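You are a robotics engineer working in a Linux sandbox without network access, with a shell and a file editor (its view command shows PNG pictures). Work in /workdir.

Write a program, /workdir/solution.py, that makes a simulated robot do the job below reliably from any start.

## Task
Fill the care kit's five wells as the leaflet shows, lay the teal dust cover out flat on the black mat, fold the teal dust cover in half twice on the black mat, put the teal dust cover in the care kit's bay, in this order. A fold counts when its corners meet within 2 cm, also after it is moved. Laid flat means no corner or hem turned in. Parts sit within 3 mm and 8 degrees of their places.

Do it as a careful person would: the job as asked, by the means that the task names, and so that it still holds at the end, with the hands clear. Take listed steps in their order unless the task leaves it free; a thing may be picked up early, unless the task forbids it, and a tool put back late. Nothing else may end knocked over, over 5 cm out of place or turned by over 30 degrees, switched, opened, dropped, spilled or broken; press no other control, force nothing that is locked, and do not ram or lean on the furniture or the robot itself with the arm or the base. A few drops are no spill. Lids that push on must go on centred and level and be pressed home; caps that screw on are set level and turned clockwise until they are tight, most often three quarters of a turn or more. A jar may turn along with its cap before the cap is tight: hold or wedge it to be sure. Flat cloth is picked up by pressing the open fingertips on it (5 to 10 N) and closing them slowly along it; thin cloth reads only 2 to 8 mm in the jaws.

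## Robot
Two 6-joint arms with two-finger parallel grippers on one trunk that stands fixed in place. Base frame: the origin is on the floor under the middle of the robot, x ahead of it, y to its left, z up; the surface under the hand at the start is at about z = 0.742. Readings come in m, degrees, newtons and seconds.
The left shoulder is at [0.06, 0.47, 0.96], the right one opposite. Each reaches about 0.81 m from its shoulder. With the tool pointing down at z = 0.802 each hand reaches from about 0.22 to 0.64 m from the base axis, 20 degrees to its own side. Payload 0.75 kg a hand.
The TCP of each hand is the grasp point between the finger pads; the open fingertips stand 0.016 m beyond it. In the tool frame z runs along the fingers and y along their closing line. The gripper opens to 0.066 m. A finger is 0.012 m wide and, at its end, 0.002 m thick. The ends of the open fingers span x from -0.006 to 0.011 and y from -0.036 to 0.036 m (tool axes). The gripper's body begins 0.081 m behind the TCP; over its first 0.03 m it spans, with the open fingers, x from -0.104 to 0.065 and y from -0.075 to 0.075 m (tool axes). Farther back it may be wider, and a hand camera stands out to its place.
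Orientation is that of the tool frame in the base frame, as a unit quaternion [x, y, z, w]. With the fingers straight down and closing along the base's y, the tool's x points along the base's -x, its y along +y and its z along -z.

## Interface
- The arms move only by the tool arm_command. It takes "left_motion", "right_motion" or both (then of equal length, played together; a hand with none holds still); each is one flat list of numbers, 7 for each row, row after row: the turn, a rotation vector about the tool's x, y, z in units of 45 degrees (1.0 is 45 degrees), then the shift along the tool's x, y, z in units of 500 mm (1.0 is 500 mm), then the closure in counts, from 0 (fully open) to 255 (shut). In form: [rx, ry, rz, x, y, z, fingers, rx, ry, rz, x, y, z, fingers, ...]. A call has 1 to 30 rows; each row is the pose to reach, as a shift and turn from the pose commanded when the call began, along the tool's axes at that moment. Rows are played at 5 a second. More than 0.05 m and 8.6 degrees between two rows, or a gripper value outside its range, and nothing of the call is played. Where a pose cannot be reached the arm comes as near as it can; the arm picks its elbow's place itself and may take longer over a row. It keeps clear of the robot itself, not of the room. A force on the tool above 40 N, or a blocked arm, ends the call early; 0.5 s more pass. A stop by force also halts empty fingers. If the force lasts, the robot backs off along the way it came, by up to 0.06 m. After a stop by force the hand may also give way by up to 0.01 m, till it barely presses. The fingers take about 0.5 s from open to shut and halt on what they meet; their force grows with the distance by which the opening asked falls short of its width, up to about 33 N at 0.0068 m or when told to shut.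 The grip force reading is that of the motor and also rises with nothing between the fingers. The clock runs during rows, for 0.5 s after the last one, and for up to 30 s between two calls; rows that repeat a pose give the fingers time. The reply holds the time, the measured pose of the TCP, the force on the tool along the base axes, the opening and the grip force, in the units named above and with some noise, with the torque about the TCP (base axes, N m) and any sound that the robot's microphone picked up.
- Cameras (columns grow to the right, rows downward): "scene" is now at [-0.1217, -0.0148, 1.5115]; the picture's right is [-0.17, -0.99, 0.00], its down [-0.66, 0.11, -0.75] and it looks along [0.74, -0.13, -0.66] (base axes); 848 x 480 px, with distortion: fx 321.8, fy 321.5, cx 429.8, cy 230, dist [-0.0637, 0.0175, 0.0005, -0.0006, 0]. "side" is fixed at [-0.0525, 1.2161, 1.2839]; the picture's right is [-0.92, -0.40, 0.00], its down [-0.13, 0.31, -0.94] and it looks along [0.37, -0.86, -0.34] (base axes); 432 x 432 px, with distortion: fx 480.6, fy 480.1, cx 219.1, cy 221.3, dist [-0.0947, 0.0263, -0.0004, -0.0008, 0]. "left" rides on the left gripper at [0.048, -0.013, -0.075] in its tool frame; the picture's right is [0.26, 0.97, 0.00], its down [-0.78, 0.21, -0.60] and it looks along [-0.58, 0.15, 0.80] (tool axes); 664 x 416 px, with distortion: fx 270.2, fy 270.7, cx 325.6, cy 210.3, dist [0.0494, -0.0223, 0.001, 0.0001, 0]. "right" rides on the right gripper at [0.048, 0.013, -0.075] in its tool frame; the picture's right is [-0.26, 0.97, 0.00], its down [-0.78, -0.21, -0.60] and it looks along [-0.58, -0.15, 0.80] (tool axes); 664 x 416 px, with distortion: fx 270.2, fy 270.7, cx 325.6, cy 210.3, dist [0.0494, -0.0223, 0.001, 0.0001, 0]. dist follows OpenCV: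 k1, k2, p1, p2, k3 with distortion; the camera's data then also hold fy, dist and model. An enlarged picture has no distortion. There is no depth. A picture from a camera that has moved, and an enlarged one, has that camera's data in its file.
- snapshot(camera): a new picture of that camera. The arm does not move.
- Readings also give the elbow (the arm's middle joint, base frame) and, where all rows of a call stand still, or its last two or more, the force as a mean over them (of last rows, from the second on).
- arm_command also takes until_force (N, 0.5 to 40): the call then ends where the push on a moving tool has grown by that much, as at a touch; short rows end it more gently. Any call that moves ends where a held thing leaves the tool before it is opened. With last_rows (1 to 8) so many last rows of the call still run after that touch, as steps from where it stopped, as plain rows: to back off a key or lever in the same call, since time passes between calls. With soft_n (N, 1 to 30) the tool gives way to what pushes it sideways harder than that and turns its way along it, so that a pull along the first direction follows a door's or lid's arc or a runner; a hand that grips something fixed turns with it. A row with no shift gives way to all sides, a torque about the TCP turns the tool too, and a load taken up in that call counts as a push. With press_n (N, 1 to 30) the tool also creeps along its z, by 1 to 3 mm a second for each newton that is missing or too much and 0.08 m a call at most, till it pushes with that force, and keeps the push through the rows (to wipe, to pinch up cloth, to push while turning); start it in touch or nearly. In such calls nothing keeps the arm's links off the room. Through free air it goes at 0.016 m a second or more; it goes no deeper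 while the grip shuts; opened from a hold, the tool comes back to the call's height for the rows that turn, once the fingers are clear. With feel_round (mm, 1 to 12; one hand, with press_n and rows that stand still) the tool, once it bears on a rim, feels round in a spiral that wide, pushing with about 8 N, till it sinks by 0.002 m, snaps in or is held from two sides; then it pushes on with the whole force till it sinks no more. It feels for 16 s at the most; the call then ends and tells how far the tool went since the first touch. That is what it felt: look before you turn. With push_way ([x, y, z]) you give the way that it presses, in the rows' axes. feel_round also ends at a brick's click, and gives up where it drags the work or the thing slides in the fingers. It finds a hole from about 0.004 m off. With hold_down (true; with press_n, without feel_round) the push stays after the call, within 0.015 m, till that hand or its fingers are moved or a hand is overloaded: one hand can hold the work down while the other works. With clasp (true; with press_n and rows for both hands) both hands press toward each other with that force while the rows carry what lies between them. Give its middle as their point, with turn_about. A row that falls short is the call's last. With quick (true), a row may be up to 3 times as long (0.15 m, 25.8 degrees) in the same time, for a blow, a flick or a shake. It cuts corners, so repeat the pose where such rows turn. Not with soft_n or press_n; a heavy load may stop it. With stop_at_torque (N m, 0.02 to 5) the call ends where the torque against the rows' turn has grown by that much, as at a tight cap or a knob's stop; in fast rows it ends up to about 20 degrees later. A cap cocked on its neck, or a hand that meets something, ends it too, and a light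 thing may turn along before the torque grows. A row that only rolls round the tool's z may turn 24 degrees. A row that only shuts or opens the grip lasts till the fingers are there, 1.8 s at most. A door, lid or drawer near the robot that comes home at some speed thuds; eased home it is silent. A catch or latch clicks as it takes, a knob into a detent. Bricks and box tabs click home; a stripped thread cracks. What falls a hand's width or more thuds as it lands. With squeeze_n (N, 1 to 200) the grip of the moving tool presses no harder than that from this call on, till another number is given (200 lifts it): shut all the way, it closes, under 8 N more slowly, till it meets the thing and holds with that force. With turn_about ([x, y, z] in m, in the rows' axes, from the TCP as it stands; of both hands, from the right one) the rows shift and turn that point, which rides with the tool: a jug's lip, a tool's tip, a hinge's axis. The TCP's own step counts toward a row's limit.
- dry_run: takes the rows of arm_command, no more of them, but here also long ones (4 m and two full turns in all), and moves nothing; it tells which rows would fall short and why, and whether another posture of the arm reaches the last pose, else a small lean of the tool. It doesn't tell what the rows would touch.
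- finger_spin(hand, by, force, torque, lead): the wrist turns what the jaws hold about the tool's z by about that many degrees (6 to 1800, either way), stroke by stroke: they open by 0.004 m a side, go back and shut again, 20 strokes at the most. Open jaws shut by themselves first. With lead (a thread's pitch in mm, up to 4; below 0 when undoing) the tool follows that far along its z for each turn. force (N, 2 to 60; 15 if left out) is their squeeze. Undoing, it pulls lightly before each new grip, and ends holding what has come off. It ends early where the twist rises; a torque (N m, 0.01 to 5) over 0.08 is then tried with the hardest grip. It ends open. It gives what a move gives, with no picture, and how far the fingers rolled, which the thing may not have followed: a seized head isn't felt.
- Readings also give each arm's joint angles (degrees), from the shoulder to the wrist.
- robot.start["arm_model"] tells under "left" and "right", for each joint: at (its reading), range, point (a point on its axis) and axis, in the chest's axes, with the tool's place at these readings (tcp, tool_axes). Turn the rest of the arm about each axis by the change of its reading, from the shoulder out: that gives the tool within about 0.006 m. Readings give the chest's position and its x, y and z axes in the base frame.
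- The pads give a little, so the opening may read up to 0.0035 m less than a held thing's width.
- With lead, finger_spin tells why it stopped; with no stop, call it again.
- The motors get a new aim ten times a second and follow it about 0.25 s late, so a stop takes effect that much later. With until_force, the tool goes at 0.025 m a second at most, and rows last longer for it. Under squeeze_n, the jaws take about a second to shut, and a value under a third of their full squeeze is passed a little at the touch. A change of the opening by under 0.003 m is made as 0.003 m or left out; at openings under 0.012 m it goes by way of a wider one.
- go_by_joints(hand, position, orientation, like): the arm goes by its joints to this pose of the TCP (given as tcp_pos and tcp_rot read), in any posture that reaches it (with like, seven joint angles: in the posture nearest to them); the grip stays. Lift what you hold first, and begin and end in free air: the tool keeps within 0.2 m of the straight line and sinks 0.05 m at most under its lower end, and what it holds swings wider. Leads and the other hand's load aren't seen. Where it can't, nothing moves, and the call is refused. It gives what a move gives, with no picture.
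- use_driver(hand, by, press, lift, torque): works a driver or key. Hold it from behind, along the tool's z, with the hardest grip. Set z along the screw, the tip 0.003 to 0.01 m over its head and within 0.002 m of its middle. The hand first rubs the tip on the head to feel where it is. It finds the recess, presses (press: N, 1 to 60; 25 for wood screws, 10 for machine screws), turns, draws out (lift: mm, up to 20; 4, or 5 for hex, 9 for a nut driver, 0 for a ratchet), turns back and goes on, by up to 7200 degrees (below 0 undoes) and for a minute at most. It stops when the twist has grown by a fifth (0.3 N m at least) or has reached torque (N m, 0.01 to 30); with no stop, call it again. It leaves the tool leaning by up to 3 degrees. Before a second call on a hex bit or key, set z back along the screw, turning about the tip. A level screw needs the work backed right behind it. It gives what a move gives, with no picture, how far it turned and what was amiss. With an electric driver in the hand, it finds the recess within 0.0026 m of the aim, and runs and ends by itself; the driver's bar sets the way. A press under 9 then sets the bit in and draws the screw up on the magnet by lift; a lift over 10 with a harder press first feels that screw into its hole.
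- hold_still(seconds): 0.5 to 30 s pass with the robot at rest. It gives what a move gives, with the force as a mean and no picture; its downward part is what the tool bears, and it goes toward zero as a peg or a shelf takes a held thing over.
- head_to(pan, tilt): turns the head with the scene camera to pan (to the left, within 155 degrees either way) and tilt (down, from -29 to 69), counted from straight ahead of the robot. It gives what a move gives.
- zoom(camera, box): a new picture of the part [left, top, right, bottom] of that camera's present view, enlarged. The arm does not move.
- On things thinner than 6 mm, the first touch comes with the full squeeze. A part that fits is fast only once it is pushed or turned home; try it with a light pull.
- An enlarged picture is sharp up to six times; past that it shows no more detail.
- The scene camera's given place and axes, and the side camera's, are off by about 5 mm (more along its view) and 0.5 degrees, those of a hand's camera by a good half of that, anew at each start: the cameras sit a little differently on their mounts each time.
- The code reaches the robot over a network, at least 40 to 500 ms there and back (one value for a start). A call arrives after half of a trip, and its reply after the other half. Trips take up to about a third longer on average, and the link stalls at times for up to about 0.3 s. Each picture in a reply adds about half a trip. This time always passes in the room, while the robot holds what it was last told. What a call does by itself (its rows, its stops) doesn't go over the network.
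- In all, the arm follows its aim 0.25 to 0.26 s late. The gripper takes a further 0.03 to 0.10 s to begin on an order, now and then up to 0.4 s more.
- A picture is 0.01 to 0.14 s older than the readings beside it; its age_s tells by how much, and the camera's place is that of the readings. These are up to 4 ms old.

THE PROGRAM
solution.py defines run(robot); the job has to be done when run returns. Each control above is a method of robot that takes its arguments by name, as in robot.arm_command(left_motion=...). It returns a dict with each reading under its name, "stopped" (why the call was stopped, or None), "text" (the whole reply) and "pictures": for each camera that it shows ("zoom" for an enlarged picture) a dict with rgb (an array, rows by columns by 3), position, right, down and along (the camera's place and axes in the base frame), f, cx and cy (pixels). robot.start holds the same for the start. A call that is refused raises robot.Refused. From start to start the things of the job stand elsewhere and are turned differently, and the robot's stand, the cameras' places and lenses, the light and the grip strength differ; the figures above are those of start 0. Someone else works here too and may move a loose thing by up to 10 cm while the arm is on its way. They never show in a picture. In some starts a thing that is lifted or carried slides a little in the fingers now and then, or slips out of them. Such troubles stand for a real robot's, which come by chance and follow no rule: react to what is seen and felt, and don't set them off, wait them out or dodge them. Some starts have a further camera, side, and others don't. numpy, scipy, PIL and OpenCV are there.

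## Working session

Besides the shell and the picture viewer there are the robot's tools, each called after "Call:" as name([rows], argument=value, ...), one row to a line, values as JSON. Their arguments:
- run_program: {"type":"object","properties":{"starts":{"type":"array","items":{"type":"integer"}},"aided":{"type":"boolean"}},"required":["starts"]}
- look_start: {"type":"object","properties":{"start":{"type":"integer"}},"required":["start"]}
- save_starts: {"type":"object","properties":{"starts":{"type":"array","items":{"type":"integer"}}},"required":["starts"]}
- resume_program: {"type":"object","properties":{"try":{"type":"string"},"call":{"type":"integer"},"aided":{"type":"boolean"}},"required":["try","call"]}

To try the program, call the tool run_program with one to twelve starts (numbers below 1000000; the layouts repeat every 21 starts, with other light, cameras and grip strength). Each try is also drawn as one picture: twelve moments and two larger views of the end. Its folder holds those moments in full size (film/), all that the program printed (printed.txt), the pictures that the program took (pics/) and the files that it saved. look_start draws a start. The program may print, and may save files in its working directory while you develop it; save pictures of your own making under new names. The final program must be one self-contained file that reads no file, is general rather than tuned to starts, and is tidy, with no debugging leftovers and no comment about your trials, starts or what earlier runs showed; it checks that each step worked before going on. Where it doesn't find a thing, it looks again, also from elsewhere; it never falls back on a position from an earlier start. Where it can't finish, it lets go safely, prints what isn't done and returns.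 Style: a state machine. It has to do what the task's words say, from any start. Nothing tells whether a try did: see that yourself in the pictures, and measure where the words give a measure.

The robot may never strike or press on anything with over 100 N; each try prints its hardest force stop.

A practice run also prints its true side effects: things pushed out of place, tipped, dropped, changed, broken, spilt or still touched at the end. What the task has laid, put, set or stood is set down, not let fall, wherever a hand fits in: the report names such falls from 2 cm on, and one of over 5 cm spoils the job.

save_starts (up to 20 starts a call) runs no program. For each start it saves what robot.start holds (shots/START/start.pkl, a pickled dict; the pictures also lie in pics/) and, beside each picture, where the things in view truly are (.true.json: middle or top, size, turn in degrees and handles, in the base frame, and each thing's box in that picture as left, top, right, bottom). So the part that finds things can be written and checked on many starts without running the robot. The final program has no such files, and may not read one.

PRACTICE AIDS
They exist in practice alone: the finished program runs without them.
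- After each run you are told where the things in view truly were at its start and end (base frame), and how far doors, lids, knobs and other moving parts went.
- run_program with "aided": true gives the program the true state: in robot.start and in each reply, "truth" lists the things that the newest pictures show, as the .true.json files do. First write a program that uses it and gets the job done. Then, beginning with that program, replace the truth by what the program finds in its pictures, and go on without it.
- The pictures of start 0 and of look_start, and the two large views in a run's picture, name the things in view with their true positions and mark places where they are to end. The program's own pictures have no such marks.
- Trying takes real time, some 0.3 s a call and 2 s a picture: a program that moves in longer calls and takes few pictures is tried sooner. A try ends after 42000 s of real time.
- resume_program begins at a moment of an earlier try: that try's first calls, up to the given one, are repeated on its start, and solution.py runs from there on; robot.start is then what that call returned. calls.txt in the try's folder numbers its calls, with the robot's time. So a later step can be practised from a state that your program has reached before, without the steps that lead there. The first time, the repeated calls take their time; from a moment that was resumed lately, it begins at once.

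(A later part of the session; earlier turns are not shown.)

```bash
cd /workdir/dev && cat p2_arm.py devkit.py
```

```text
# ---------------------------------------------------------------- arms

JOINTS = [0, 1, 3, 4, 5, 6]
WRIST_BACK = 0.2  # from the TCP back to the wrist
ELBOW_STRAIGHT = math.radians(11)


class Arm:
    """Kinematics of one arm, as its motors read it and as it truly stands.

    The fit holds: six joint offsets, a turn and a shift of the arm's foot, a turn and a shift of the
    hand camera on its mount, and the flex of elbow and wrist under the arm's weight.
    """

    FIT_MEAN = np.r_[np.zeros(18), -0.001, -0.002]
    FIT_SPREAD = np.r_[[0.02, 0.01, 0.01, 0.06, 0.02, 0.02], [0.008] * 3, [0.008] * 3, [0.004] * 3, [0.002] * 3,
                       0.0005, 0.001]

    def __init__(self, name, start):
        model, chest = start["arm_model"][name], np.array(start["chest position"], float)
        frame = np.array(start["chest axes"], float).T
        self.name = name
        self.zero = np.radians(np.array(model["at"], float)[JOINTS])
        self.limits = np.radians(np.array(model["range"], float)[JOINTS])
        self.points = np.array(model["point"], float)[JOINTS] @ frame.T + chest
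        self.axes = unit(np.array(model["axis"], float)[JOINTS]) @ frame.T
        self.tcp = frame @ model["tcp"] + chest
        self.tool = Rotation.from_matrix(frame @ np.array(model["tool_axes"], float).T).as_matrix()
        self.shoulder = self.points[1]
        self.fit = self.FIT_MEAN.copy()
        self.grip = 0.0
        self.read(start)
        self.aim, self.adrift = self.q.copy(), True

    def read(self, reply):
        rough = np.radians(np.array(reply[self.name + "_joint angles"], float)[JOINTS])
        self.read_pos = np.array(reply[self.name + "_tcp_pos"], float)
        pos, axes, points, ways = self.chain(rough)
        shift = self.jacobian(pos, points, ways)[:3]
        self.q = rough + shift.T @ np.linalg.solve(shift @ shift.T + 1e-3 * np.eye(3), self.read_pos - pos)
        self.read_axes = self.chain(self.q)[1]
        self.opening = reply[self.name + "_width"]
        self.force = np.array(reply[self.name + "_wrist_force"], float)

    def chain(self, q):
        """Tool pose, joint places and joint axes for the joint angles q."""
        turn, shift = np.eye(3), np.zeros(3)
        points, ways = np.empty((6, 3)), np.empty((6, 3))
        for j in range(6):
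            points[j], ways[j] = turn @ self.points[j] + shift, turn @ self.axes[j]
            turn = turn @ rot(self.axes[j] * (q[j] - self.zero[j]))
            shift = points[j] - turn @ self.points[j]
        return turn @ self.tcp + shift, turn @ self.tool, points, ways

    @staticmethod
    def jacobian(pos, points, ways):
        return np.vstack([cross(ways, pos - points).T, ways.T])

    @staticmethod
    def load(pos, points, ways):
        """Rough torque of the arm's own weight on each joint."""
        middles = np.array([points[1] + points[2], points[2] + points[4], points[4] + pos]) / 2
        carried = np.array([[1, 1, 1], [1, 1, 1], [0, 1, 1], [0, 0, 1], [0, 0, 1], [0, 0, 1]]) * [7.8, 7.8, 8.8]
        lever = carried @ middles - carried.sum(1)[:, None] * points
        return lever[:, 0] * ways[:, 1] - lever[:, 1] * ways[:, 0]

    def true_chain(self, q, fit=None):
        fit = self.fit if fit is None else fit
        pos, _, points, ways = self.chain(q)
        flex = self.load(pos, points, ways) * [0, 0, fit[18], 0, fit[19], 0]
        pos, axes, points, ways = self.chain(q + fit[:6] + flex)
        turn = rot(fit[6:9])
        shift = self.shoulder + fit[9:12] - turn @ self.shoulder
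        return turn @ pos + shift, turn @ axes, points @ turn.T + shift, ways @ turn.T

    @property
    def pose(self):
        return self.true_chain(self.q)[:2]

    @property
    def tip(self):
        pos, axes = self.pose
        return pos + axes @ TIP

    def camera_pose(self, q, mount, fit=None):
        """True pose of the hand camera, whose stated place in the tool frame is mount."""
        fit = self.fit if fit is None else fit
        pos, axes = self.true_chain(q, fit)[:2]
        return axes @ rot(fit[12:15]) @ mount[0], pos + axes @ (mount[1] + fit[15:18])

    def solve(self, pos, axes, q):
        """Joint readings, near q, at which the tool truly has this pose; None where it is out of reach."""
        q = np.array(q, float)
        for _ in range(25):
            now, now_axes, points, ways = self.true_chain(q)
            error = np.r_[pos - now, cv2.Rodrigues(axes @ now_axes.T)[0].ravel()]
            if abs(error).max() < 5e-5:
                free = (q > self.limits[:, 0] + 0.05).all() and (q < self.limits[:, 1] - 0.05).all()
                return q if free and q[2] > ELBOW_STRAIGHT + 0.15 else None
            jac = self.jacobian(now, points, ways)
            step = np.linalg.solve(jac.T @ jac + 1e-6 * np.eye(6), jac.T @ error)
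            q += step * min(1.0, 0.4 / abs(step).max())
        return None

    def stretch(self, pos, axes):
        """Distance from the shoulder to the wrist, with a surcharge for a low wrist; beyond 0.59 it is out of reach."""
        wrist = pos - WRIST_BACK * axes[:, 2] - self.shoulder
        return length(wrist) + 0.27 * max(-wrist[2], 0.0)

    def bearing(self, pos):
        return heading(np.asarray(pos)[:2] - self.shoulder[:2])

    def guess(self, pos, axes):
        """Joint angles near the pose, with the elbow up and the forearm not rolled."""
        side, wrist = SIDE[self.name], pos - WRIST_BACK * axes[:, 2] - self.shoulder
        bearing = heading(wrist)
        half = math.acos(min(length(wrist) / 0.606, 0.99))
        rise = math.atan2(wrist[2], length(wrist[:2]))
        lift, bend = math.pi / 2 - rise - half - ELBOW_STRAIGHT, 2 * half + ELBOW_STRAIGHT
        tilt = math.atan2(axes[:2, 2] @ way(bearing), -axes[2, 2])
        roll = wrap(heading(axes[:2, 1]) - 90 - bearing)
        return np.array([-side * math.radians(bearing), lift, bend, 0.0, math.pi - lift - bend - tilt,
                         side * math.radians(roll)])

    def posture(self, pos, axes):
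        """Joint readings for the pose, or None."""
        if not 0.2 < self.stretch(pos, axes) < 0.6:
            return None
        return self.solve(pos, axes, self.guess(pos, axes))

    def play(self, q):
        """How far each joint sags beyond its aim, and how far friction lets it trail."""
        pos, _, points, ways = self.chain(q)
        load = self.load(pos, points, ways)
        sag = np.array([0, 0.18 * load[1], 0.1 * load[2], 0, 0, 0])
        trail = np.array([0.16, 0.35 + 0.1 * abs(load[1]), 0.45, 0.22, 0.25, 0.25])
        return np.radians(sag), np.radians(trail)


def tip_pose(tip, axes):
    """The tool pose that puts the fingers' ends at tip."""
    return np.asarray(tip, float) - axes @ TIP, axes


def blend(start, goal, share):
    """The pose part of the way between two poses."""
    return start[0] + (goal[0] - start[0]) * share, start[1] @ rot(rotvec(start[1].T @ goal[1]) * share)


def counts(opening):
    return float(np.clip(255 * (1 - opening / FULL_OPENING), 0, 255))


class Rig:
    """The robot's controls, in true coordinates and with the joints' sag and friction made up for."""

    def __init__(self, robot):
        self.robot = robot
        self.arms = {name: Arm(name, robot.start) for name in HANDS}
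        self.stopped = None
        self.head_turn, self.head_shift = np.eye(3), np.zeros(3)
        self.head = None

    def __getitem__(self, name):
        return self.arms[name]

    def note(self, reply):
        for arm in self.arms.values():
            arm.read(reply)
        self.stopped = reply["stopped"] or ("out of reach" if "out of reach" in reply.get("text", "") else None)
        return reply

    def wait(self, seconds):
        self.note(self.robot.hold_still(seconds=seconds))

    def jump(self, name, q):
        """Goes to a posture by the joints, in free air; after it the arm's aim is known exactly."""
        arm = self[name]
        aim = q - arm.play(q)[0]
        pos, axes = arm.chain(aim)[:2]
        like = np.insert(np.degrees(aim), 2, 0.0)
        self.note(self.robot.go_by_joints(hand=name, position=pos.tolist(), like=like.tolist(),
                                          orientation=Rotation.from_matrix(axes).as_quat().tolist()))
        arm.aim, arm.adrift = aim, False

    def arrive(self, postures):
        """Checks, in free air, that the hands have come to the ends of these tracks, and sets them right if not."""
        for name, track in postures.items():
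            arm, limit = self[name], self[name].play(track[-1])[1] + 0.028
            if (abs(arm.q - track[-1]) > limit).any():
                hook("astray", self, name, track[-1])
                self.jump(name, track[-1])
                if (abs(arm.q - track[-1]) > 1.5 * limit).any():
                    raise Trouble(f"the {name} hand is held up on its way")

    def motion(self, name, rows):
        """Rows of joint aims and a grip, in the form that the robot takes."""
        origin, frame = self[name].chain(self[name].aim)[:2]
        poses = [self[name].chain(row)[:2] for row in rows]
        return np.ravel([np.r_[np.degrees(rotvec(frame.T @ axes)) / 45, (pos - origin) @ frame / 0.5, row[6]]
                         for (pos, axes), row in zip(poses, rows)]).tolist()

    def allows(self, name, postures):
        """True unless the robot would hold the arm back on this track, for the sake of its own body."""
        rows = self.aims(name, postures)
        rows = rows[::-math.ceil(len(rows) / 30)][::-1]
        return "fall short" not in self.robot.dry_run(**{name + "_motion": self.motion(name, rows)})["text"]

    def send(self, tracks, **options):
        """Plays rows of joint aims and a grip, one list for each hand. False if the robot stopped early."""
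        rows = {name: [np.r_[self[name].aim, self[name].grip]] for name in tracks}
        for k in range(len(next(iter(tracks.values())))):
            parts = 1
            for name, track in tracks.items():
                before, after = self[name].chain(rows[name][-1]), self[name].chain(track[k])
                turn = math.degrees(length(rotvec(before[1].T @ after[1])))
                parts = max(parts, math.ceil(length(after[0] - before[0]) / 0.048), math.ceil(turn / 8.3))
            for name, track in tracks.items():
                rows[name] += list(np.linspace(rows[name][-1], track[k], parts + 1)[1:])
        total = len(next(iter(rows.values()))) - 1
        size = math.ceil(total / math.ceil(total / 30))
        for first in range(1, total + 1, size):
            motions = {name + "_motion": self.motion(name, track[first:first + size]) for name, track in rows.items()}
            self.note(self.robot.arm_command(**motions, **options))
            for name, track in rows.items():
                arm, last = self[name], track[first:first + size][-1]
                arm.aim, arm.grip = last[:6], last[6]
                if self.stopped:
                    arm.aim, arm.adrift = arm.q - arm.play(arm.q)[0], True
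            if self.stopped:
                return False
        return True

    def trace(self, paths, speed, spin, begin=None):
        """Joint readings, row by row, that take each hand along its path of poses; the hands keep in step."""
        postures = {name: [begin[name] if begin else self[name].q] for name in paths}
        now = {name: self[name].true_chain(postures[name][0])[:2] for name in paths}
        legs = len(next(iter(paths.values())))
        spans = []
        for leg in range(legs):
            span = 1e-6
            for name, path in paths.items():
                start, goal = path[leg - 1] if leg else now[name], path[leg]
                span = max(span, length(goal[0] - start[0]) / speed,
                           math.degrees(length(rotvec(start[1].T @ goal[1]))) / spin)
            spans.append(span)
        times = np.r_[0, np.cumsum(spans)]
        for moment in np.linspace(0, times[-1], max(1, math.ceil(times[-1] / 0.2)) + 1)[1:]:
            leg = min(int(np.searchsorted(times, moment)) - 1, legs - 1)
            for name, path in paths.items():
                pose = blend(path[leg - 1] if leg else now[name], path[leg], (moment - times[leg]) / spans[leg])
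                q = self[name].solve(*pose, postures[name][-1])
                if q is None:
                    raise Trouble(f"the {name} hand cannot reach {np.round(pose[0], 3)}")
                postures[name].append(q)
        return postures

    def aims(self, name, postures, opening=None):
        """Rows that lead each joint by as much as it will trail."""
        arm, rows = self[name], []
        grips = np.linspace(arm.grip, arm.grip if opening is None else counts(opening), len(postures))[1:]
        for before, q, closure in zip(postures, postures[1:], grips):
            sag, trail = arm.play(q)
            rows.append(np.r_[q - sag + trail * np.clip((q - before) / 0.0008, -1, 1), closure])
        return rows

    def move(self, paths, speed=0.18, spin=36.0, opening=None, **options):
        """Takes hands along straight legs through the given true poses. False if the robot stopped early."""
        return self.follow(self.trace(paths, speed, spin), opening, **options)

    def follow(self, postures, opening=None, **options):
        openings = opening if isinstance(opening, dict) else dict.fromkeys(postures, opening)
        return self.send({name: self.aims(name, track, openings[name]) for name, track in postures.items()}, **options)

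    def creep(self, name, goal, rows=1):
        """Rows to a near goal that lead each joint by as much as it trails now, if it goes on the same way."""
        arm = self[name]
        q = arm.solve(*goal, arm.q)
        if q is None:
            raise Trouble(f"the {name} hand cannot reach {np.round(goal[0], 3)}")
        sag, trail = arm.play(arm.q)
        error = q - arm.q
        lead = (arm.aim + sag - arm.q) * np.sign(error)
        lead = np.where(lead > 0.5 * trail, np.minimum(lead, 2 * trail), 0.85 * trail) * np.sign(error)
        return [np.r_[np.where(abs(error) > 0.0006, step - arm.play(step)[0] + lead, arm.aim), arm.grip]
                for step in np.linspace(arm.q, q, rows + 1)[1:]]

    def settle(self, goals, within=0.0008, tries=4):
        """Works off what is left between the hands and their goals, in free air."""
        for _ in range(tries):
            tracks = {name: self.creep(name, (pos, axes)) for name, (pos, axes) in goals.items()
                      if length(self[name].pose[0] - pos) > within or length(rotvec(self[name].pose[1].T @ axes)) > 0.012}
            if not tracks or not self.send(tracks):
                return

    def jaws(self, names, opening, rows=1, **options):
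        """Changes the opening over so many rows while the arms hold their aims."""
        tracks = {name: [np.r_[self[name].aim, closure]
                         for closure in np.linspace(self[name].grip, counts(opening), rows + 1)[1:]] for name in names}
< truncated lines 301-319 >
...    if name == "scene":
            self.head = camera
        return camera

    def enlarge(self, points, margin=6):
        """An enlarged picture from the head camera that holds all these points."""
        pixels = self.head.pixel(points)
        low = np.clip(pixels.min(0) - margin, 0, self.head.size - 21)
        high = np.clip(pixels.max(0) + margin, low + 20, self.head.size - 1)
        reply = self.robot.zoom(camera="scene", box=[int(v) for v in (*low, *high)])
        return self._true_camera("scene", reply["pictures"]["zoom"])


# ================= DEV
import pickle, time, os, json, io, glob
np.set_printoptions(precision=4,suppress=True,linewidth=200)
class Spy:
    def __init__(s,robot): s._r=robot; s.start=robot.start; s.Refused=robot.Refused; s.n=0; s.truth=robot.start.get('truth'); s.t=robot.start.get('t',0); s.last=robot.start
    def __getattr__(s,k):
        f=getattr(s._r,k)
        def g(**kw):
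            s.n+=1; r=f(**kw)
            if r.get('truth'): s.truth=r['truth']
            if 't' in r: s.t=r['t']; s.last=r
            if r.get('stopped'): print('   [stopped]',s.n,r['stopped'])
            for line in str(r.get('text','')).split('\n'):
                if 'out of reach' in line and k!='dry_run': print('   [reply]',s.n,line[:200])
            for key in r:
                if 'short' in key or 'sound' in key or 'hear' in key: print('   [reply]',s.n,key,r[key])
            return r
        return g
    def thing(s,n):
        for t in s.truth or []:
            if n in t['name']: return t
LOG=[]
def keep(job,cam,tag,**kw):
    d=dict(cam.__dict__); d.update(tag=tag,n=job.rig.robot.n,truth=job.rig.robot.truth,poses={h:(*job.rig[h].pose,job.rig[h].opening) for h in HANDS},**kw)
    with open('log.pkl','ab') as f: pickle.dump(d,f)
    return cam
def start_key(robot):
    s=robot.start['pictures']['scene']; return '%.1f_%.1f_%.1f'%(s['f'],s['cx'],s['cy'])
def ckpt(job,**kw):
    rig=job.rig; spy=rig.robot; rig.robot=None; head=rig.head
    if head is not None: rig.head=copy.copy(head); rig.head.rgb=None
    with open('ckpt_%d.pkl'%spy.n,'wb') as f: pickle.dump(dict(key=np.r_[spy.t,spy.last['left_tcp_pos'],spy.last['right_tcp_pos']],n=spy.n,blob=dumps(job),kw=kw),f)
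    rig.robot=spy; rig.head=head
class _P(pickle.Pickler):
    def persistent_id(s,o):
        if isinstance(o,type) and globals().get(o.__name__) is o and o.__module__==Job.__module__: return o.__name__
class _U(pickle.Unpickler):
    def persistent_load(s,n): return globals()[n]
def dumps(o):
    b=io.BytesIO(); _P(b,protocol=2).dump(o); return b.getvalue()
def loads(b): return _U(io.BytesIO(b)).load()
def resumed(robot):
    st=robot.start; key=np.r_[st['t'],st['left_tcp_pos'],st['right_tcp_pos']]; best=None
    for fn in glob.glob('/workdir/runs/*/ckpt_*.pkl'):
        d=pickle.load(open(fn,'rb')); e=abs(d['key']-key)@np.r_[.01,np.ones(6)]
        if best is None or e<best[0]: best=e,fn,d
    print('resumed from',best[:2]); job=loads(best[2]['blob']); spy=Spy(robot); spy.n=best[2]['n']; job.rig.robot=spy; job.rig.note(dict(st,stopped=None)); job.kw=best[2]['kw']
    return spy,job,job.rig
def use_cal(job,fn):
    d=pickle.load(open(fn,'rb')); rig=job.rig
    for h in HANDS: rig[h].fit=d[h]
    job.mat=Mat(*d['mat']); rig.head_turn,rig.head_shift=d['head']; rig.look('scene')
def quick_setup(robot):
    if robot.start['t']>0: return resumed(robot)
    spy=Spy(robot); job=Job(spy); rig=job.rig; fn='/workdir/dev/cache/cal_%s.pkl'%start_key(robot)
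    job.survey()
    if os.path.exists(fn): use_cal(job,fn)
    else:
        job.calibrate(); d={h:rig[h].fit for h in HANDS}; d['mat']=(job.mat.centre,job.mat.turn); d['head']=(rig.head_turn,rig.head_shift)
        pickle.dump(d,open('cal_%s.pkl'%start_key(robot),'wb'))
    return spy,job,rig
def dev_blocks(job):
    c=job.mat.centre; job.kit=Kit([.3285,c[1]-.395],0)
    return [job.kit.block]+[block_of(ITEMS[k],job.kit.seat(k)) for k in range(5)]+(find_leaflet(job.rig.head,job.mat) or [Block(c+[.33,0.03],.85,half=(.1,.25)),Block(c+[.37,0.03],1.01,half=(.08,.25))])
def gaps(job,tag):
    t=job.rig.robot.thing('cover')
    if t is None: return print(tag,'no truth')
    C=np.array(t['own_corners']); D=length(C[:,None]-C[None]); P=length(C[:,None,:2]-C[None,:,:2])
    print('G %-9s n%d t%.0f top %.3f rel %s max %.0f plan %.0f sides %s w %s'%(tag,job.rig.robot.n,job.rig.robot.t,t['top_z'],np.round((C-np.r_[C[:,:2].mean(0),MAT_Z])*1e3).astype(int).tolist(),D.max()*1e3,P.max()*1e3,np.round(length(C-np.roll(C,-1,0))*1e3).astype(int),[round(job.rig[h].opening*1e3,1) for h in HANDS]))
def mine(job):
    """true corners in the program's frame"""
    C=own(job.rig.robot); c=job.mat.centre[1]; c=min((.12,.07,-.08,-.18),key=lambda v:abs(v-c)); return np.c_[job.mat.place(C[:,:2]-[.48,c]),C[:,2]]
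def frame(job,tag,origin=None,bay=False):
    if job.rig.robot.thing('cover') is None or job.along is None or tag in('ridge','hanging'): return
    C=mine(job); F=np.array([job.along,job.out]) if not(bay or tag=='laid') else np.array([[0,1],[-SIDE[job.turner],0]])
    o=C[:,:2].mean(0) if origin is None else origin[:2]; R=np.c_[(C[:,:2]-o)@F.T,C[:,2]-MAT_Z]*1e3
    if tag=='strip':
        i=int(np.argmin(C[:,0])); job.order=[i,i^1,3-(i^1),3-i]
    R=R[getattr(job,'order',[0,1,2,3])]; print('F %-8s'%tag,R.round().astype(int).tolist(),'w',[round(job.rig[h].opening*1e3,1) for h in HANDS])
def own(spy): return np.array(spy.thing('cover')['own_corners'])
def status(rig,h,goal=None,tag=''):
    a=rig[h]; p,R=a.pose
    print('%s n%d t%.1f %s tip'%(tag,rig.robot.n,rig.robot.t,h[0]),a.tip,'' if goal is None else 'err %s %s dq %s'%(((p-goal[0])*1e3).round(1),np.degrees(rotvec(R@goal[1].T)).round(1),np.degrees(a.q-a.solve(*goal,a.q)).round(2)),'F',a.force,'w',a.opening,lean(rig,h))

import builtins
def print(*a,**k):
    with open('out.txt','a') as f: builtins.print(*a,**k,file=f)
def cover(spy):
    t=spy.thing('cover')
    return None if t is None else 'open %.2f top %.3f corners %s'%(t['lies_open'],t['top_z'],t['own_corners'])
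_send=Rig.send
def _logged_send(self,tracks,**o):
    ok=_send(self,tracks,**o)
    with open('joints.pkl','ab') as f:
        pickle.dump(dict(n=self.robot.n,ok=ok,moved=list(tracks),**{h:(self[h].aim.copy(),self[h].q.copy(),self[h].force,np.array(self.robot.last[h+'_torque']),self[h].adrift,self[h].jacobian(*[self[h].chain(self[h].q)[i] for i in (0,2,3)]),self[h].load(*[self[h].chain(self[h].q)[i] for i in (0,2,3)])) for h in HANDS}),f)
    return ok
Rig.send=_logged_send
def variant(tag):
    for k in range(100):
        try: os.mkdir('/workdir/dev/cache/var_%s_%d'%(tag,k)); return k
        except FileExistsError: pass
def lean(rig,h): R=rig[h].pose[1]; return 'bank %.2f tilt %.2f'%(np.degrees(np.arcsin(R[2,1])),np.degrees(np.arcsin(R[2,0])))
def corners_txt(spy):
    t=spy.thing('cover')
    if t is None: return None
    C=np.array(t['own_corners']); return 'open %.2f top %.3f %s sides %s diag %s'%(t['lies_open'],t['top_z'],C.tolist(),length(C-np.roll(C,-1,0)).round(3),length(C[:2]-C[2:]).round(3))
PICS={'hover':False,'down':False,'lift':True}
def item_truth(spy,k):
    t=spy.thing(('tub','bottle','tap tube','gun','vial')[k] if k else 'grease tub'); return t and (t['centre'],t['tilt'])
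def in_hand(job):
    t=item_truth(job.rig.robot,job.number); l=job.load
    return t and 'true-believed %s tilt %s believed %.1f'%(((np.array(t[0])-middle_of(l.item,l.place))*1e3).round(0),t[1],np.degrees(np.arccos(min(1,l.place.axis[2]))))
def hook(kind,*a):
    if kind=='kit': job,cam,sh=a; keep(job,cam,'kit'); print('  kit',job.kit.centre,round(job.kit.turn,2),sh.round(2),'true bay',(job.rig.robot.thing('bay') or {}).get('top'))
    elif kind=='left': keep(a[0],a[1],'left')
    elif kind=='seated' and (length(a[2])>.004 or a[3]<.38): job,k,d,sh=a; print('  seated?',k,(d*1e3).round(1),round(sh,2),item_truth(job.rig.robot,k))
    elif kind=='found':
        job,k,f=a
        if job.places[k].axis[2]<.99 or max(x[0] for x in f)<1.5: print('  found',k,[round(x[0],2) for x in f],job.places[k],item_truth(job.rig.robot,k))
    elif kind=='plan': v=a[0].move; print('  PLAN',a[0].number,v.name,'packs' if v.packs else v.goal,'lean %.0f az %.0f > %.0f'%(np.degrees(np.arccos(min(1,-v.take[2,2]))),azimuth_of(v.take),azimuth_of(v.put)))
    elif kind=='grasp': job,cam,p,q,sh=a; keep(job,cam,'grasp%d%s'%(job.number,job.move.name[0])); print('  hover shift',((q.foot-p.foot)*1e3).round(1),'share %.2f'%sh,q.axis,item_truth(job.rig.robot,job.number))
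    elif kind=='at': job,pose=a; print('  at err',((job.load.arm.pose[0]-pose[0])*1e3).round(1),'hold',job.load.foot,job.load.axis)
    elif kind=='over': job,cam=a; keep(job,cam,'over%d%s'%(job.number,job.move.name[0]),load=tuple(job.load.place)); print('  over w %.4f'%job.load.arm.opening,in_hand(job))
    elif kind=='review': l,m,f,sw=a; print('  review match %.2f slide %.1f swing %d'%(m,(f-l.foot)@l.axis*1e3,sw))
    elif kind in('held','home'):
        job=a[0]; cam=a[1]; keep(job,cam,'%s%d%s'%(kind,job.number,job.move.name[0]),load=tuple(job.load.place)); print('  ',kind,in_hand(job))
    elif kind=='astray': rig,h,q=a; print('  ASTRAY',h,np.degrees(rig[h].q-q).round(1))
    elif kind=='wells': job,k,sh=a; print('  wells',((k.seat(job.number).foot-job.kit.seat(job.number).foot)*1e3).round(1),round(k.turn-job.kit.turn,2),sh.round(2))
    elif kind=='lowered': job,p=a; l=job.load; print('  lowered %.3f err'%p.foot[2],((l.place.foot-p.foot)*1e3).round(1),'tilt',np.degrees(l.place.axis[:2]).round(1),'F',l.arm.force,'w',l.arm.opening)
    elif kind=='felt': print('  FELT',in_hand(a[0]))
    elif kind in('hover','down','shut','lift'):
        rig,P=a
        for h,p in P.items():
            if kind=='hover': print('  PINCH',h,'cost %.2f'%p.cost,p.point,'w %.3f az %.0f tilt %.0f'%(p.opening,p.azimuth,p.tilt),p.layers,p.still)
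            else: status(rig,h,None,'  '+kind+' off %s'%((rig[h].pose[0]-p.pose(.035*(kind=='lift'),None if kind=='down' else 0)[0])*1e3).round(1))
            if PICS.get(kind): keep(JOB,rig.look(h),kind+h[0])
    elif kind=='open':
        rig,P=a; print('  opened',corners_txt(rig.robot))
        for h in P: keep(JOB,rig.look(h),kind+h[0])
    elif kind=='see':
        job,cam,tag=a; keep(job,cam,tag); print('SEE',tag,job.rig.robot.n,corners_txt(job.rig.robot),'area',job.cloth and round(job.cloth.area,4))
        if tag in('strip','rough','packet'): gaps(job,tag); print('   rect',job.cloth.rectangle())
    elif kind=='stage': gaps(a[0],a[1]); frame(a[0],a[1])
    elif kind=='note': print('  ',*a)
    elif kind=='eye':
        job,h,tag=a; keep(job,job.rig.look(h),tag,along=job.along,out=job.out,turner=h,mat=(job.mat.centre,job.mat.turn)); frame(job,tag,job.rig[h].tip)
    elif kind=='both':
        job,h,tag=a; tip=job.rig[h].tip; kw=dict(along=job.along,out=job.out,tail=job.tail,turner=h,mat=(job.mat.centre,job.mat.turn))
        keep(job,job.rig.enlarge(np.array([tip+[dx,dy,dz] for dx in(-.08,.08) for dy in(-.1,.1) for dz in(-.02,.03)])),tag+'H',**kw)
        keep(job,job.rig.look(h),tag,**kw); frame(job,tag,tip)
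    elif kind=='corner':
        job,cam,tag,near,c=a; keep(job,cam,tag); F=np.array([job.along,job.out]); print('  corner',tag,'-guess',((c-near)@F.T*1e3).round()); frame(job,tag,c)
    elif kind=='stack':
        job,tag=a; C=mine(job); c=C.mean(0); frame(job,tag,None,tag=='bay')
        if length(C-c).max()<.06:
            keep(job,job.rig.enlarge(at(c[:2]+[[-.08,-.1],[.06,.1],[-.08,.1],[.06,-.1]],MAT_Z)),'stack'+tag)
            if tag=='bay':
                travel(job.rig,{'right':leaned(job.rig['right'],at(c[:2]+[.035,-.03],MAT_Z+.075),attitude(-45))},job.blocks,FULL_OPENING); keep(job,job.rig.look('right'),'close'); job.park()
    elif kind=='jib':
        job,O,ex,ey=a; F=np.array([at(ex,0),at(unit(ey),0),UP]); O=at(O,MAT_Z)
        print('  JIB tip',(F@(job.rig['right'].tip-O)*1e3).round().astype(int),'corners',((own(job.rig.robot)-O)@F.T*1e3).round().astype(int).tolist())
    elif kind=='half':
        job=a[0]; m=(job.rig['left'].tip+job.rig['right'].tip)/2; keep(job,job.rig.enlarge(np.array([m+[dx,dy,dz] for dx in(-.17,.15) for dy in(-.27,.27) for dz in(0,-.1)])),'half'); gaps(job,'half')
    elif kind=='ridge':
        gaps(a[0],'ridge')
    elif kind=='hanging' and not PICS.get('hanging'): gaps(a[0],'hanging')
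    elif kind=='hanging':
        job=a[0]; m=(job.rig['left'].tip+job.rig['right'].tip)/2; d=job.rig['left'].tip-m; d=d+unit(d)*.04; keep(job,job.rig.enlarge(np.array([m+d+[0,0,.02],m-d+[0,0,.02],m+d+[-.02,0,-.19],m-d+[-.02,0,-.19]])),'hanging'); gaps(job,'hanging')
    elif kind=='hung':
        job=a[0]; y=job.mat.centre[1]; keep(job,job.rig.enlarge(np.array([[.205,y-.28,1.02],[.205,y+.28,1.02],[.205,y,.72]])),'hung'); print('HUNG',corners_txt(job.rig.robot),[job.rig[h].opening for h in HANDS])
    elif kind=='laid':
        job=a[0]; C=mine(job); print('LAID roll',(ROLL,DIP,HEIGHT),[(np.round((C[np.argmin(length(C-job.rig[h].tip))]-job.rig[h].tip)*[1,SIDE[h],1]*1e3).tolist(),round(job.rig[h].opening*1e3,1)) for h in HANDS])
    elif kind=='folded':
        job,goals=a
        for h in goals: status(job.rig,h,None,'  folded goal %s'%goals[h]); keep(job,job.rig.look(h),'folded'+h[0])
        print('  ',corners_txt(job.rig.robot))
    elif kind=='bay':
        job=a[0]; x,y=job.kit.bay; keep(job,job.rig.enlarge(at([[x-.25,y-.16],[x-.25,y+.16],[x+.2,y-.16],[x+.2,y+.16]],MAT_Z)),'bay'); print('BAY',corners_txt(job.rig.robot)); gaps(job,'bay')
ITEM_STATES=('next_item','search','plan_item','grasp','deliver','set_down','insert','recover_item')
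def drive(job,state,limit,until=()):
    global JOB; JOB=job; spy=job.rig.robot; import traceback; fails=0
    while state and spy.t<limit and state not in until:
        print('== STATE',state,spy.n,'t %.0f'%spy.t); ckpt(job,state=state)
        try: state=getattr(job,state)()
        except Trouble as e:
            print('SLIP' if isinstance(e,Slip) else 'TROUBLE',e); fails+=1
            state=None if state.startswith('recover') or fails>9 else 'recover_item' if state in ITEM_STATES else 'recover'
        except Exception: print(traceback.format_exc()); break
    print('== END',state,spy.n,spy.t); ckpt(job,state=state); return state
def clear_items(job):
    rig=job.rig; arm=rig['left']; c=job.mat.centre[1]; P=[]
    for k in range(5):
        t=item_truth(rig.robot,k)
        if t and t[0][1]<c+.42: P.append((np.array(t[0][:2]),ITEMS[k].radius))
    path=[]
    for p,r in sorted(P,key=lambda e:-e[0][1]):
        w=ITEMS[0].radius; a=p-[0,r+.018]; b=np.array([np.clip(p[0],.33,.66),c+.45])
        path+=[leaned(arm,at(s,z),attitude(-90,0),.58) for s,z in((a,.87),(a,.752),(b,.752),(b-[0,.02],.87))]
    if not path: return
    try:
        travel(rig,{'left':path[0]},job.blocks,.006)
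        for i in range(0,len(path),4):
            if not rig.move({'left':path[i:i+4]},.22): rig.move({'left':[lifted(arm,arm.pose,.9)]})
    except Trouble as e: print('clear',e)
    job.park()
```

```bash
cd /workdir/dev && tail -5 ../runs/087*/out.txt; cat ../runs/087*/calls.txt | tail -5; cat old_p8_085.txt | head -60; cat p7_moves.py | head -130
```

```text
resumed from (np.float64(0.0006999999999999611), '/workdir/runs/086_start2/ckpt_73.pkl')
   [stopped] 81 stopped in row 3 (right hand): the force on the tool passed its limit at 40 N (the readings are from after the stop); the commanded pose is now the measured one
77 215.0 s arm_command
78 216.0 s go_by_joints
79 217.4 s arm_command
80 218.5 s go_by_joints
81 219.9 s arm_command

# ---------------------------------------------------------------- the job

ROLL, DIP = 90, 58
STRIP_TURN = 12.0  # the strip lies so far off the x axis that only its near corners overhang the table
OVERHANG = 0.027
# Laying the strip: how far the crease has still to go, and its height.
DRAPE = ((0.2, 0.16), (0.19, 0.143), (0.16, 0.127), (0.115, 0.105), (0.065, 0.072), (0.024, 0.034), (0.007, 0.013), (0.0, 0.007))
# Turning the strip's near half over: way along the strip, height, and share of the half turn.
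RAISING = ((0.01, 0.035, 0.03), (0.02, 0.11, 0.2), (0.012, 0.24, 0.36))
LANDING = ((-0.174, 0.17, 0.55), (-0.124, 0.125, 0.68), (-0.074, 0.078, 0.81), (-0.039, 0.042, 0.92), (-0.018, 0.019, 1.0),
           (0.0, 0.009, 1.0))


class Job:
    def __init__(self, robot):
        self.rig = Rig(robot)
        self.mat = None
        self.blocks = []
        self.holder = None
        self.lays = self.rounds = 0
        self.span = None
        self.cloth = None
        self.missed = []
        self.kit, self.leaflet, self.heap_block = None, [], []
        self.places, self.packed, self.tries = {}, set(), collections.Counter()
        self.number = self.move = self.load = self.direction = None
        self.turner = self.along = self.out = self.tail = None

    def rest_pose(self, name):
        arm = self.rig[name]
        bearing = SIDE[name] * 30
        return at(arm.shoulder[:2] + 0.28 * way(bearing), 1.06), attitude(bearing)

    def survey(self):
        rig = self.rig
        for name in HANDS:
            rig.jump(name, rig[name].posture(*self.rest_pose(name)))
        for pan, tilt in ((0, 48), (-15, 44), (15, 44), (0, 56)):
            rig.turn_head(pan, tilt)
            mat = find_mat(rig.look("scene"))
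            if mat is None:
                continue
            camera = rig.enlarge(at(mat.outline(0.04), MAT_Z))
            fitted = fit_head(camera, mat)
            if fitted is not None:
                true, self.mat = fitted
                rig.head_turn, rig.head_shift = camera.axes.T @ true.axes, (true.pos - camera.pos) @ camera.axes
                rig.head = rig.head.placed(true.axes, true.pos)
                return "calibrate"
        raise Trouble("the black mat is not in sight")

    def calibrate(self):
        rig = self.rig
        for name in HANDS:
            arm, cameras = rig[name], []
            for attempt in range(3):
                for q, _ in lookouts(arm, self.mat, 10 if attempt == 0 else 6, attempt):
                    rig.jump(name, q)
                    cameras.append(rig.look(name))

# ---------------------------------------------------------------- handling the containers

SQUEEZE = 24.0

# the hand, how high on the item and how deep it grips, its axes there and at the goal, the goal, and whether that is a well
Move = collections.namedtuple("Move", "name height depth take put goal packs")


def swing_onto(start, end):
    """The shortest turn that takes one direction onto another."""
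    normal = cross(start, end)
    return rot(unit(normal) * math.atan2(length(normal), start @ end))


def stands(place):
    return place.axis[2] > 0.8


def grip_pose(place, axes, height, depth):
    """The pose in which the fingers reach so deep past the item's axis, at this height on it."""
    return tip_pose(place.foot + height * place.axis + depth * axes[:, 2], axes)


def best_grip(arm, place, tilt, height, depth, opening, blocks):
    """The best axes for a hand that is tilted so far against the item's axis: (cost, axes) or None."""
    options, frame = [], swing_onto(UP, place.axis)
    for azimuth in heading(place.axis) + np.arange(0, 360, 15):
        axes = frame @ attitude(azimuth, tilt)
        pose = grip_pose(place, axes, height, depth)
        swing, stretch = wrap(azimuth_of(axes) - arm.bearing(pose[0])), arm.stretch(*pose)
        if axes[2, 2] < -0.55 and abs(axes[2, 1]) < 0.2 and abs(swing) < 140 and 0.24 < stretch < 0.583:
            gap = hand_gap(pose, opening, blocks)
            if gap > 0.003:
                view = least_gap(blocks, np.linspace(place.foot, pose[0] + axes @ CAMERA_PLACE + 0.03 * UP, 12))
                cost = (8 * (1 + axes[2, 2]) + (swing / 90) ** 2 + 60 * max(stretch - 0.565, 0)
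                        + 200 * max(0.016 - gap, 0) + 150 * np.clip(0.012 - view, 0, 0.02))
                options.append((cost, axes, pose))
    for cost, axes, pose in sorted(options, key=lambda option: option[0]):
        q = arm.posture(*pose)
        if q is not None and abs(q[5]) < 2.6 and q[4] > 0.3 and forearm_gap(arm, q, blocks) > 0.01:
            return cost, axes
    return None


def clear_opening(item, packs=False):
    return min(2 * item.radius + (0.009 if packs else 0.022), FULL_OPENING)


def plan_move(arms, item, place, goal, blocks, packs=False):
    """The best way for one of these arms to take the item from its place to the goal; or None."""
    if stands(place):
        tilts, height, depth = range(0, 30 if packs else 50, 10), item.grip, 0.007
    else:
        tilts = (-45, 45, -36, 36, -54, 54) if stands(goal) else (-90, 90, -70, 70, -55, 55)
        height, depth = item.height / 2, min(item.radius - 0.004, 0.01)
    moves = []
    for arm, tilt in itertools.product(arms, tilts):
        take = best_grip(arm, place, tilt, height, depth, clear_opening(item), blocks)
        put = take and best_grip(arm, goal, tilt, height, depth, clear_opening(item, packs), blocks)
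        if put:
            moves.append((take[0] + put[0], Move(arm.name, height, depth, take[1], put[1], goal, packs)))
    return min(moves, key=lambda move: move[0])[1] if moves else None


def grips(arm, item):
    return abs(arm.opening - 2 * item.radius + 0.001) < 0.006


class Load:
    """An item in a hand: its place in the tool's frame, and how its near side looks from the hand camera."""

    def __init__(self, arm, item, place, camera):
        self.arm, self.item = arm, item
        pos, axes = arm.pose
        self.foot, self.axis = (place.foot - pos) @ axes * [1, 0, 1], unit(place.axis @ axes * [1, 0, 1])
        self.facing = unit(cross(cross(self.axis, CAMERA_PLACE - self.foot), self.axis))
        self.marks = self.markings(camera, self.foot, self.axis, self.facing)

    @property
    def place(self):
        pos, axes = self.arm.pose
        return Place(pos + axes @ self.foot, axes @ self.axis)

    @property
    def points(self):
        return hull_points(self.item, Place(self.foot, self.axis))

    def held(self):
        return grips(self.arm, self.item)

    def pose_for(self, place, axes):
        """The tool's pose, with axes near these, that brings the item to this place."""
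        axes = swing_onto(axes @ self.axis, place.axis) @ axes
        return place.foot - axes @ self.foot, axes

    def markings(self, camera, feet, axis, facing):
        """The changes of shade along lines up the item's near side, for each of these places of its foot."""
        pos, axes = self.arm.pose
        angles = np.radians(np.linspace(-50, 50, 15))[:, None, None]
        lines = (self.item.radius * (np.cos(angles) * facing + np.sin(angles) * cross(axis, facing))
                 + np.outer(np.arange(0.003, self.item.rings[-1][0] + 0.004, 0.001), axis))
        shades = sample(np.log(camera.rgb.min(2) + 20.0), camera.pixel(pos + (feet[..., None, None, :] + lines) @ axes.T), 0.0)
        changes = np.tanh(8 * ndimage.gaussian_filter1d(shades, 1.0, order=1, mode="nearest"))
        return unit(changes.reshape(*feet.shape[:-1], -1))

    def review(self, camera):
        """Finds out from the hand's picture how the item has slid in the fingers; True if it has swung in them."""
        options, slides, pivot = [], np.arange(-0.024, 0.0241, 0.0005), TIP - [0.0, 0.0, 0.007]
        for swing in (degrees for degrees in range(-45, 46) if not 0 < abs(degrees) < 5):
            turn = rot([0.0, math.radians(swing), 0.0])
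            feet = pivot + (self.foot - pivot + np.outer(slides, self.axis)) @ turn.T
            match = self.markings(camera, feet, turn @ self.axis, turn @ self.facing) @ self.marks - 3 * abs(slides)
            options.append((match.max() - 0.12 * bool(swing), feet[match.argmax()], turn, swing))
        match, foot, turn, swing = max(options, key=lambda option: option[0])
        hook("review", self, match, foot, swing)
        if match > 0.4:
            self.foot, self.axis, self.facing = foot, turn @ self.axis, turn @ self.facing
        return match > 0.4 and swing != 0
```

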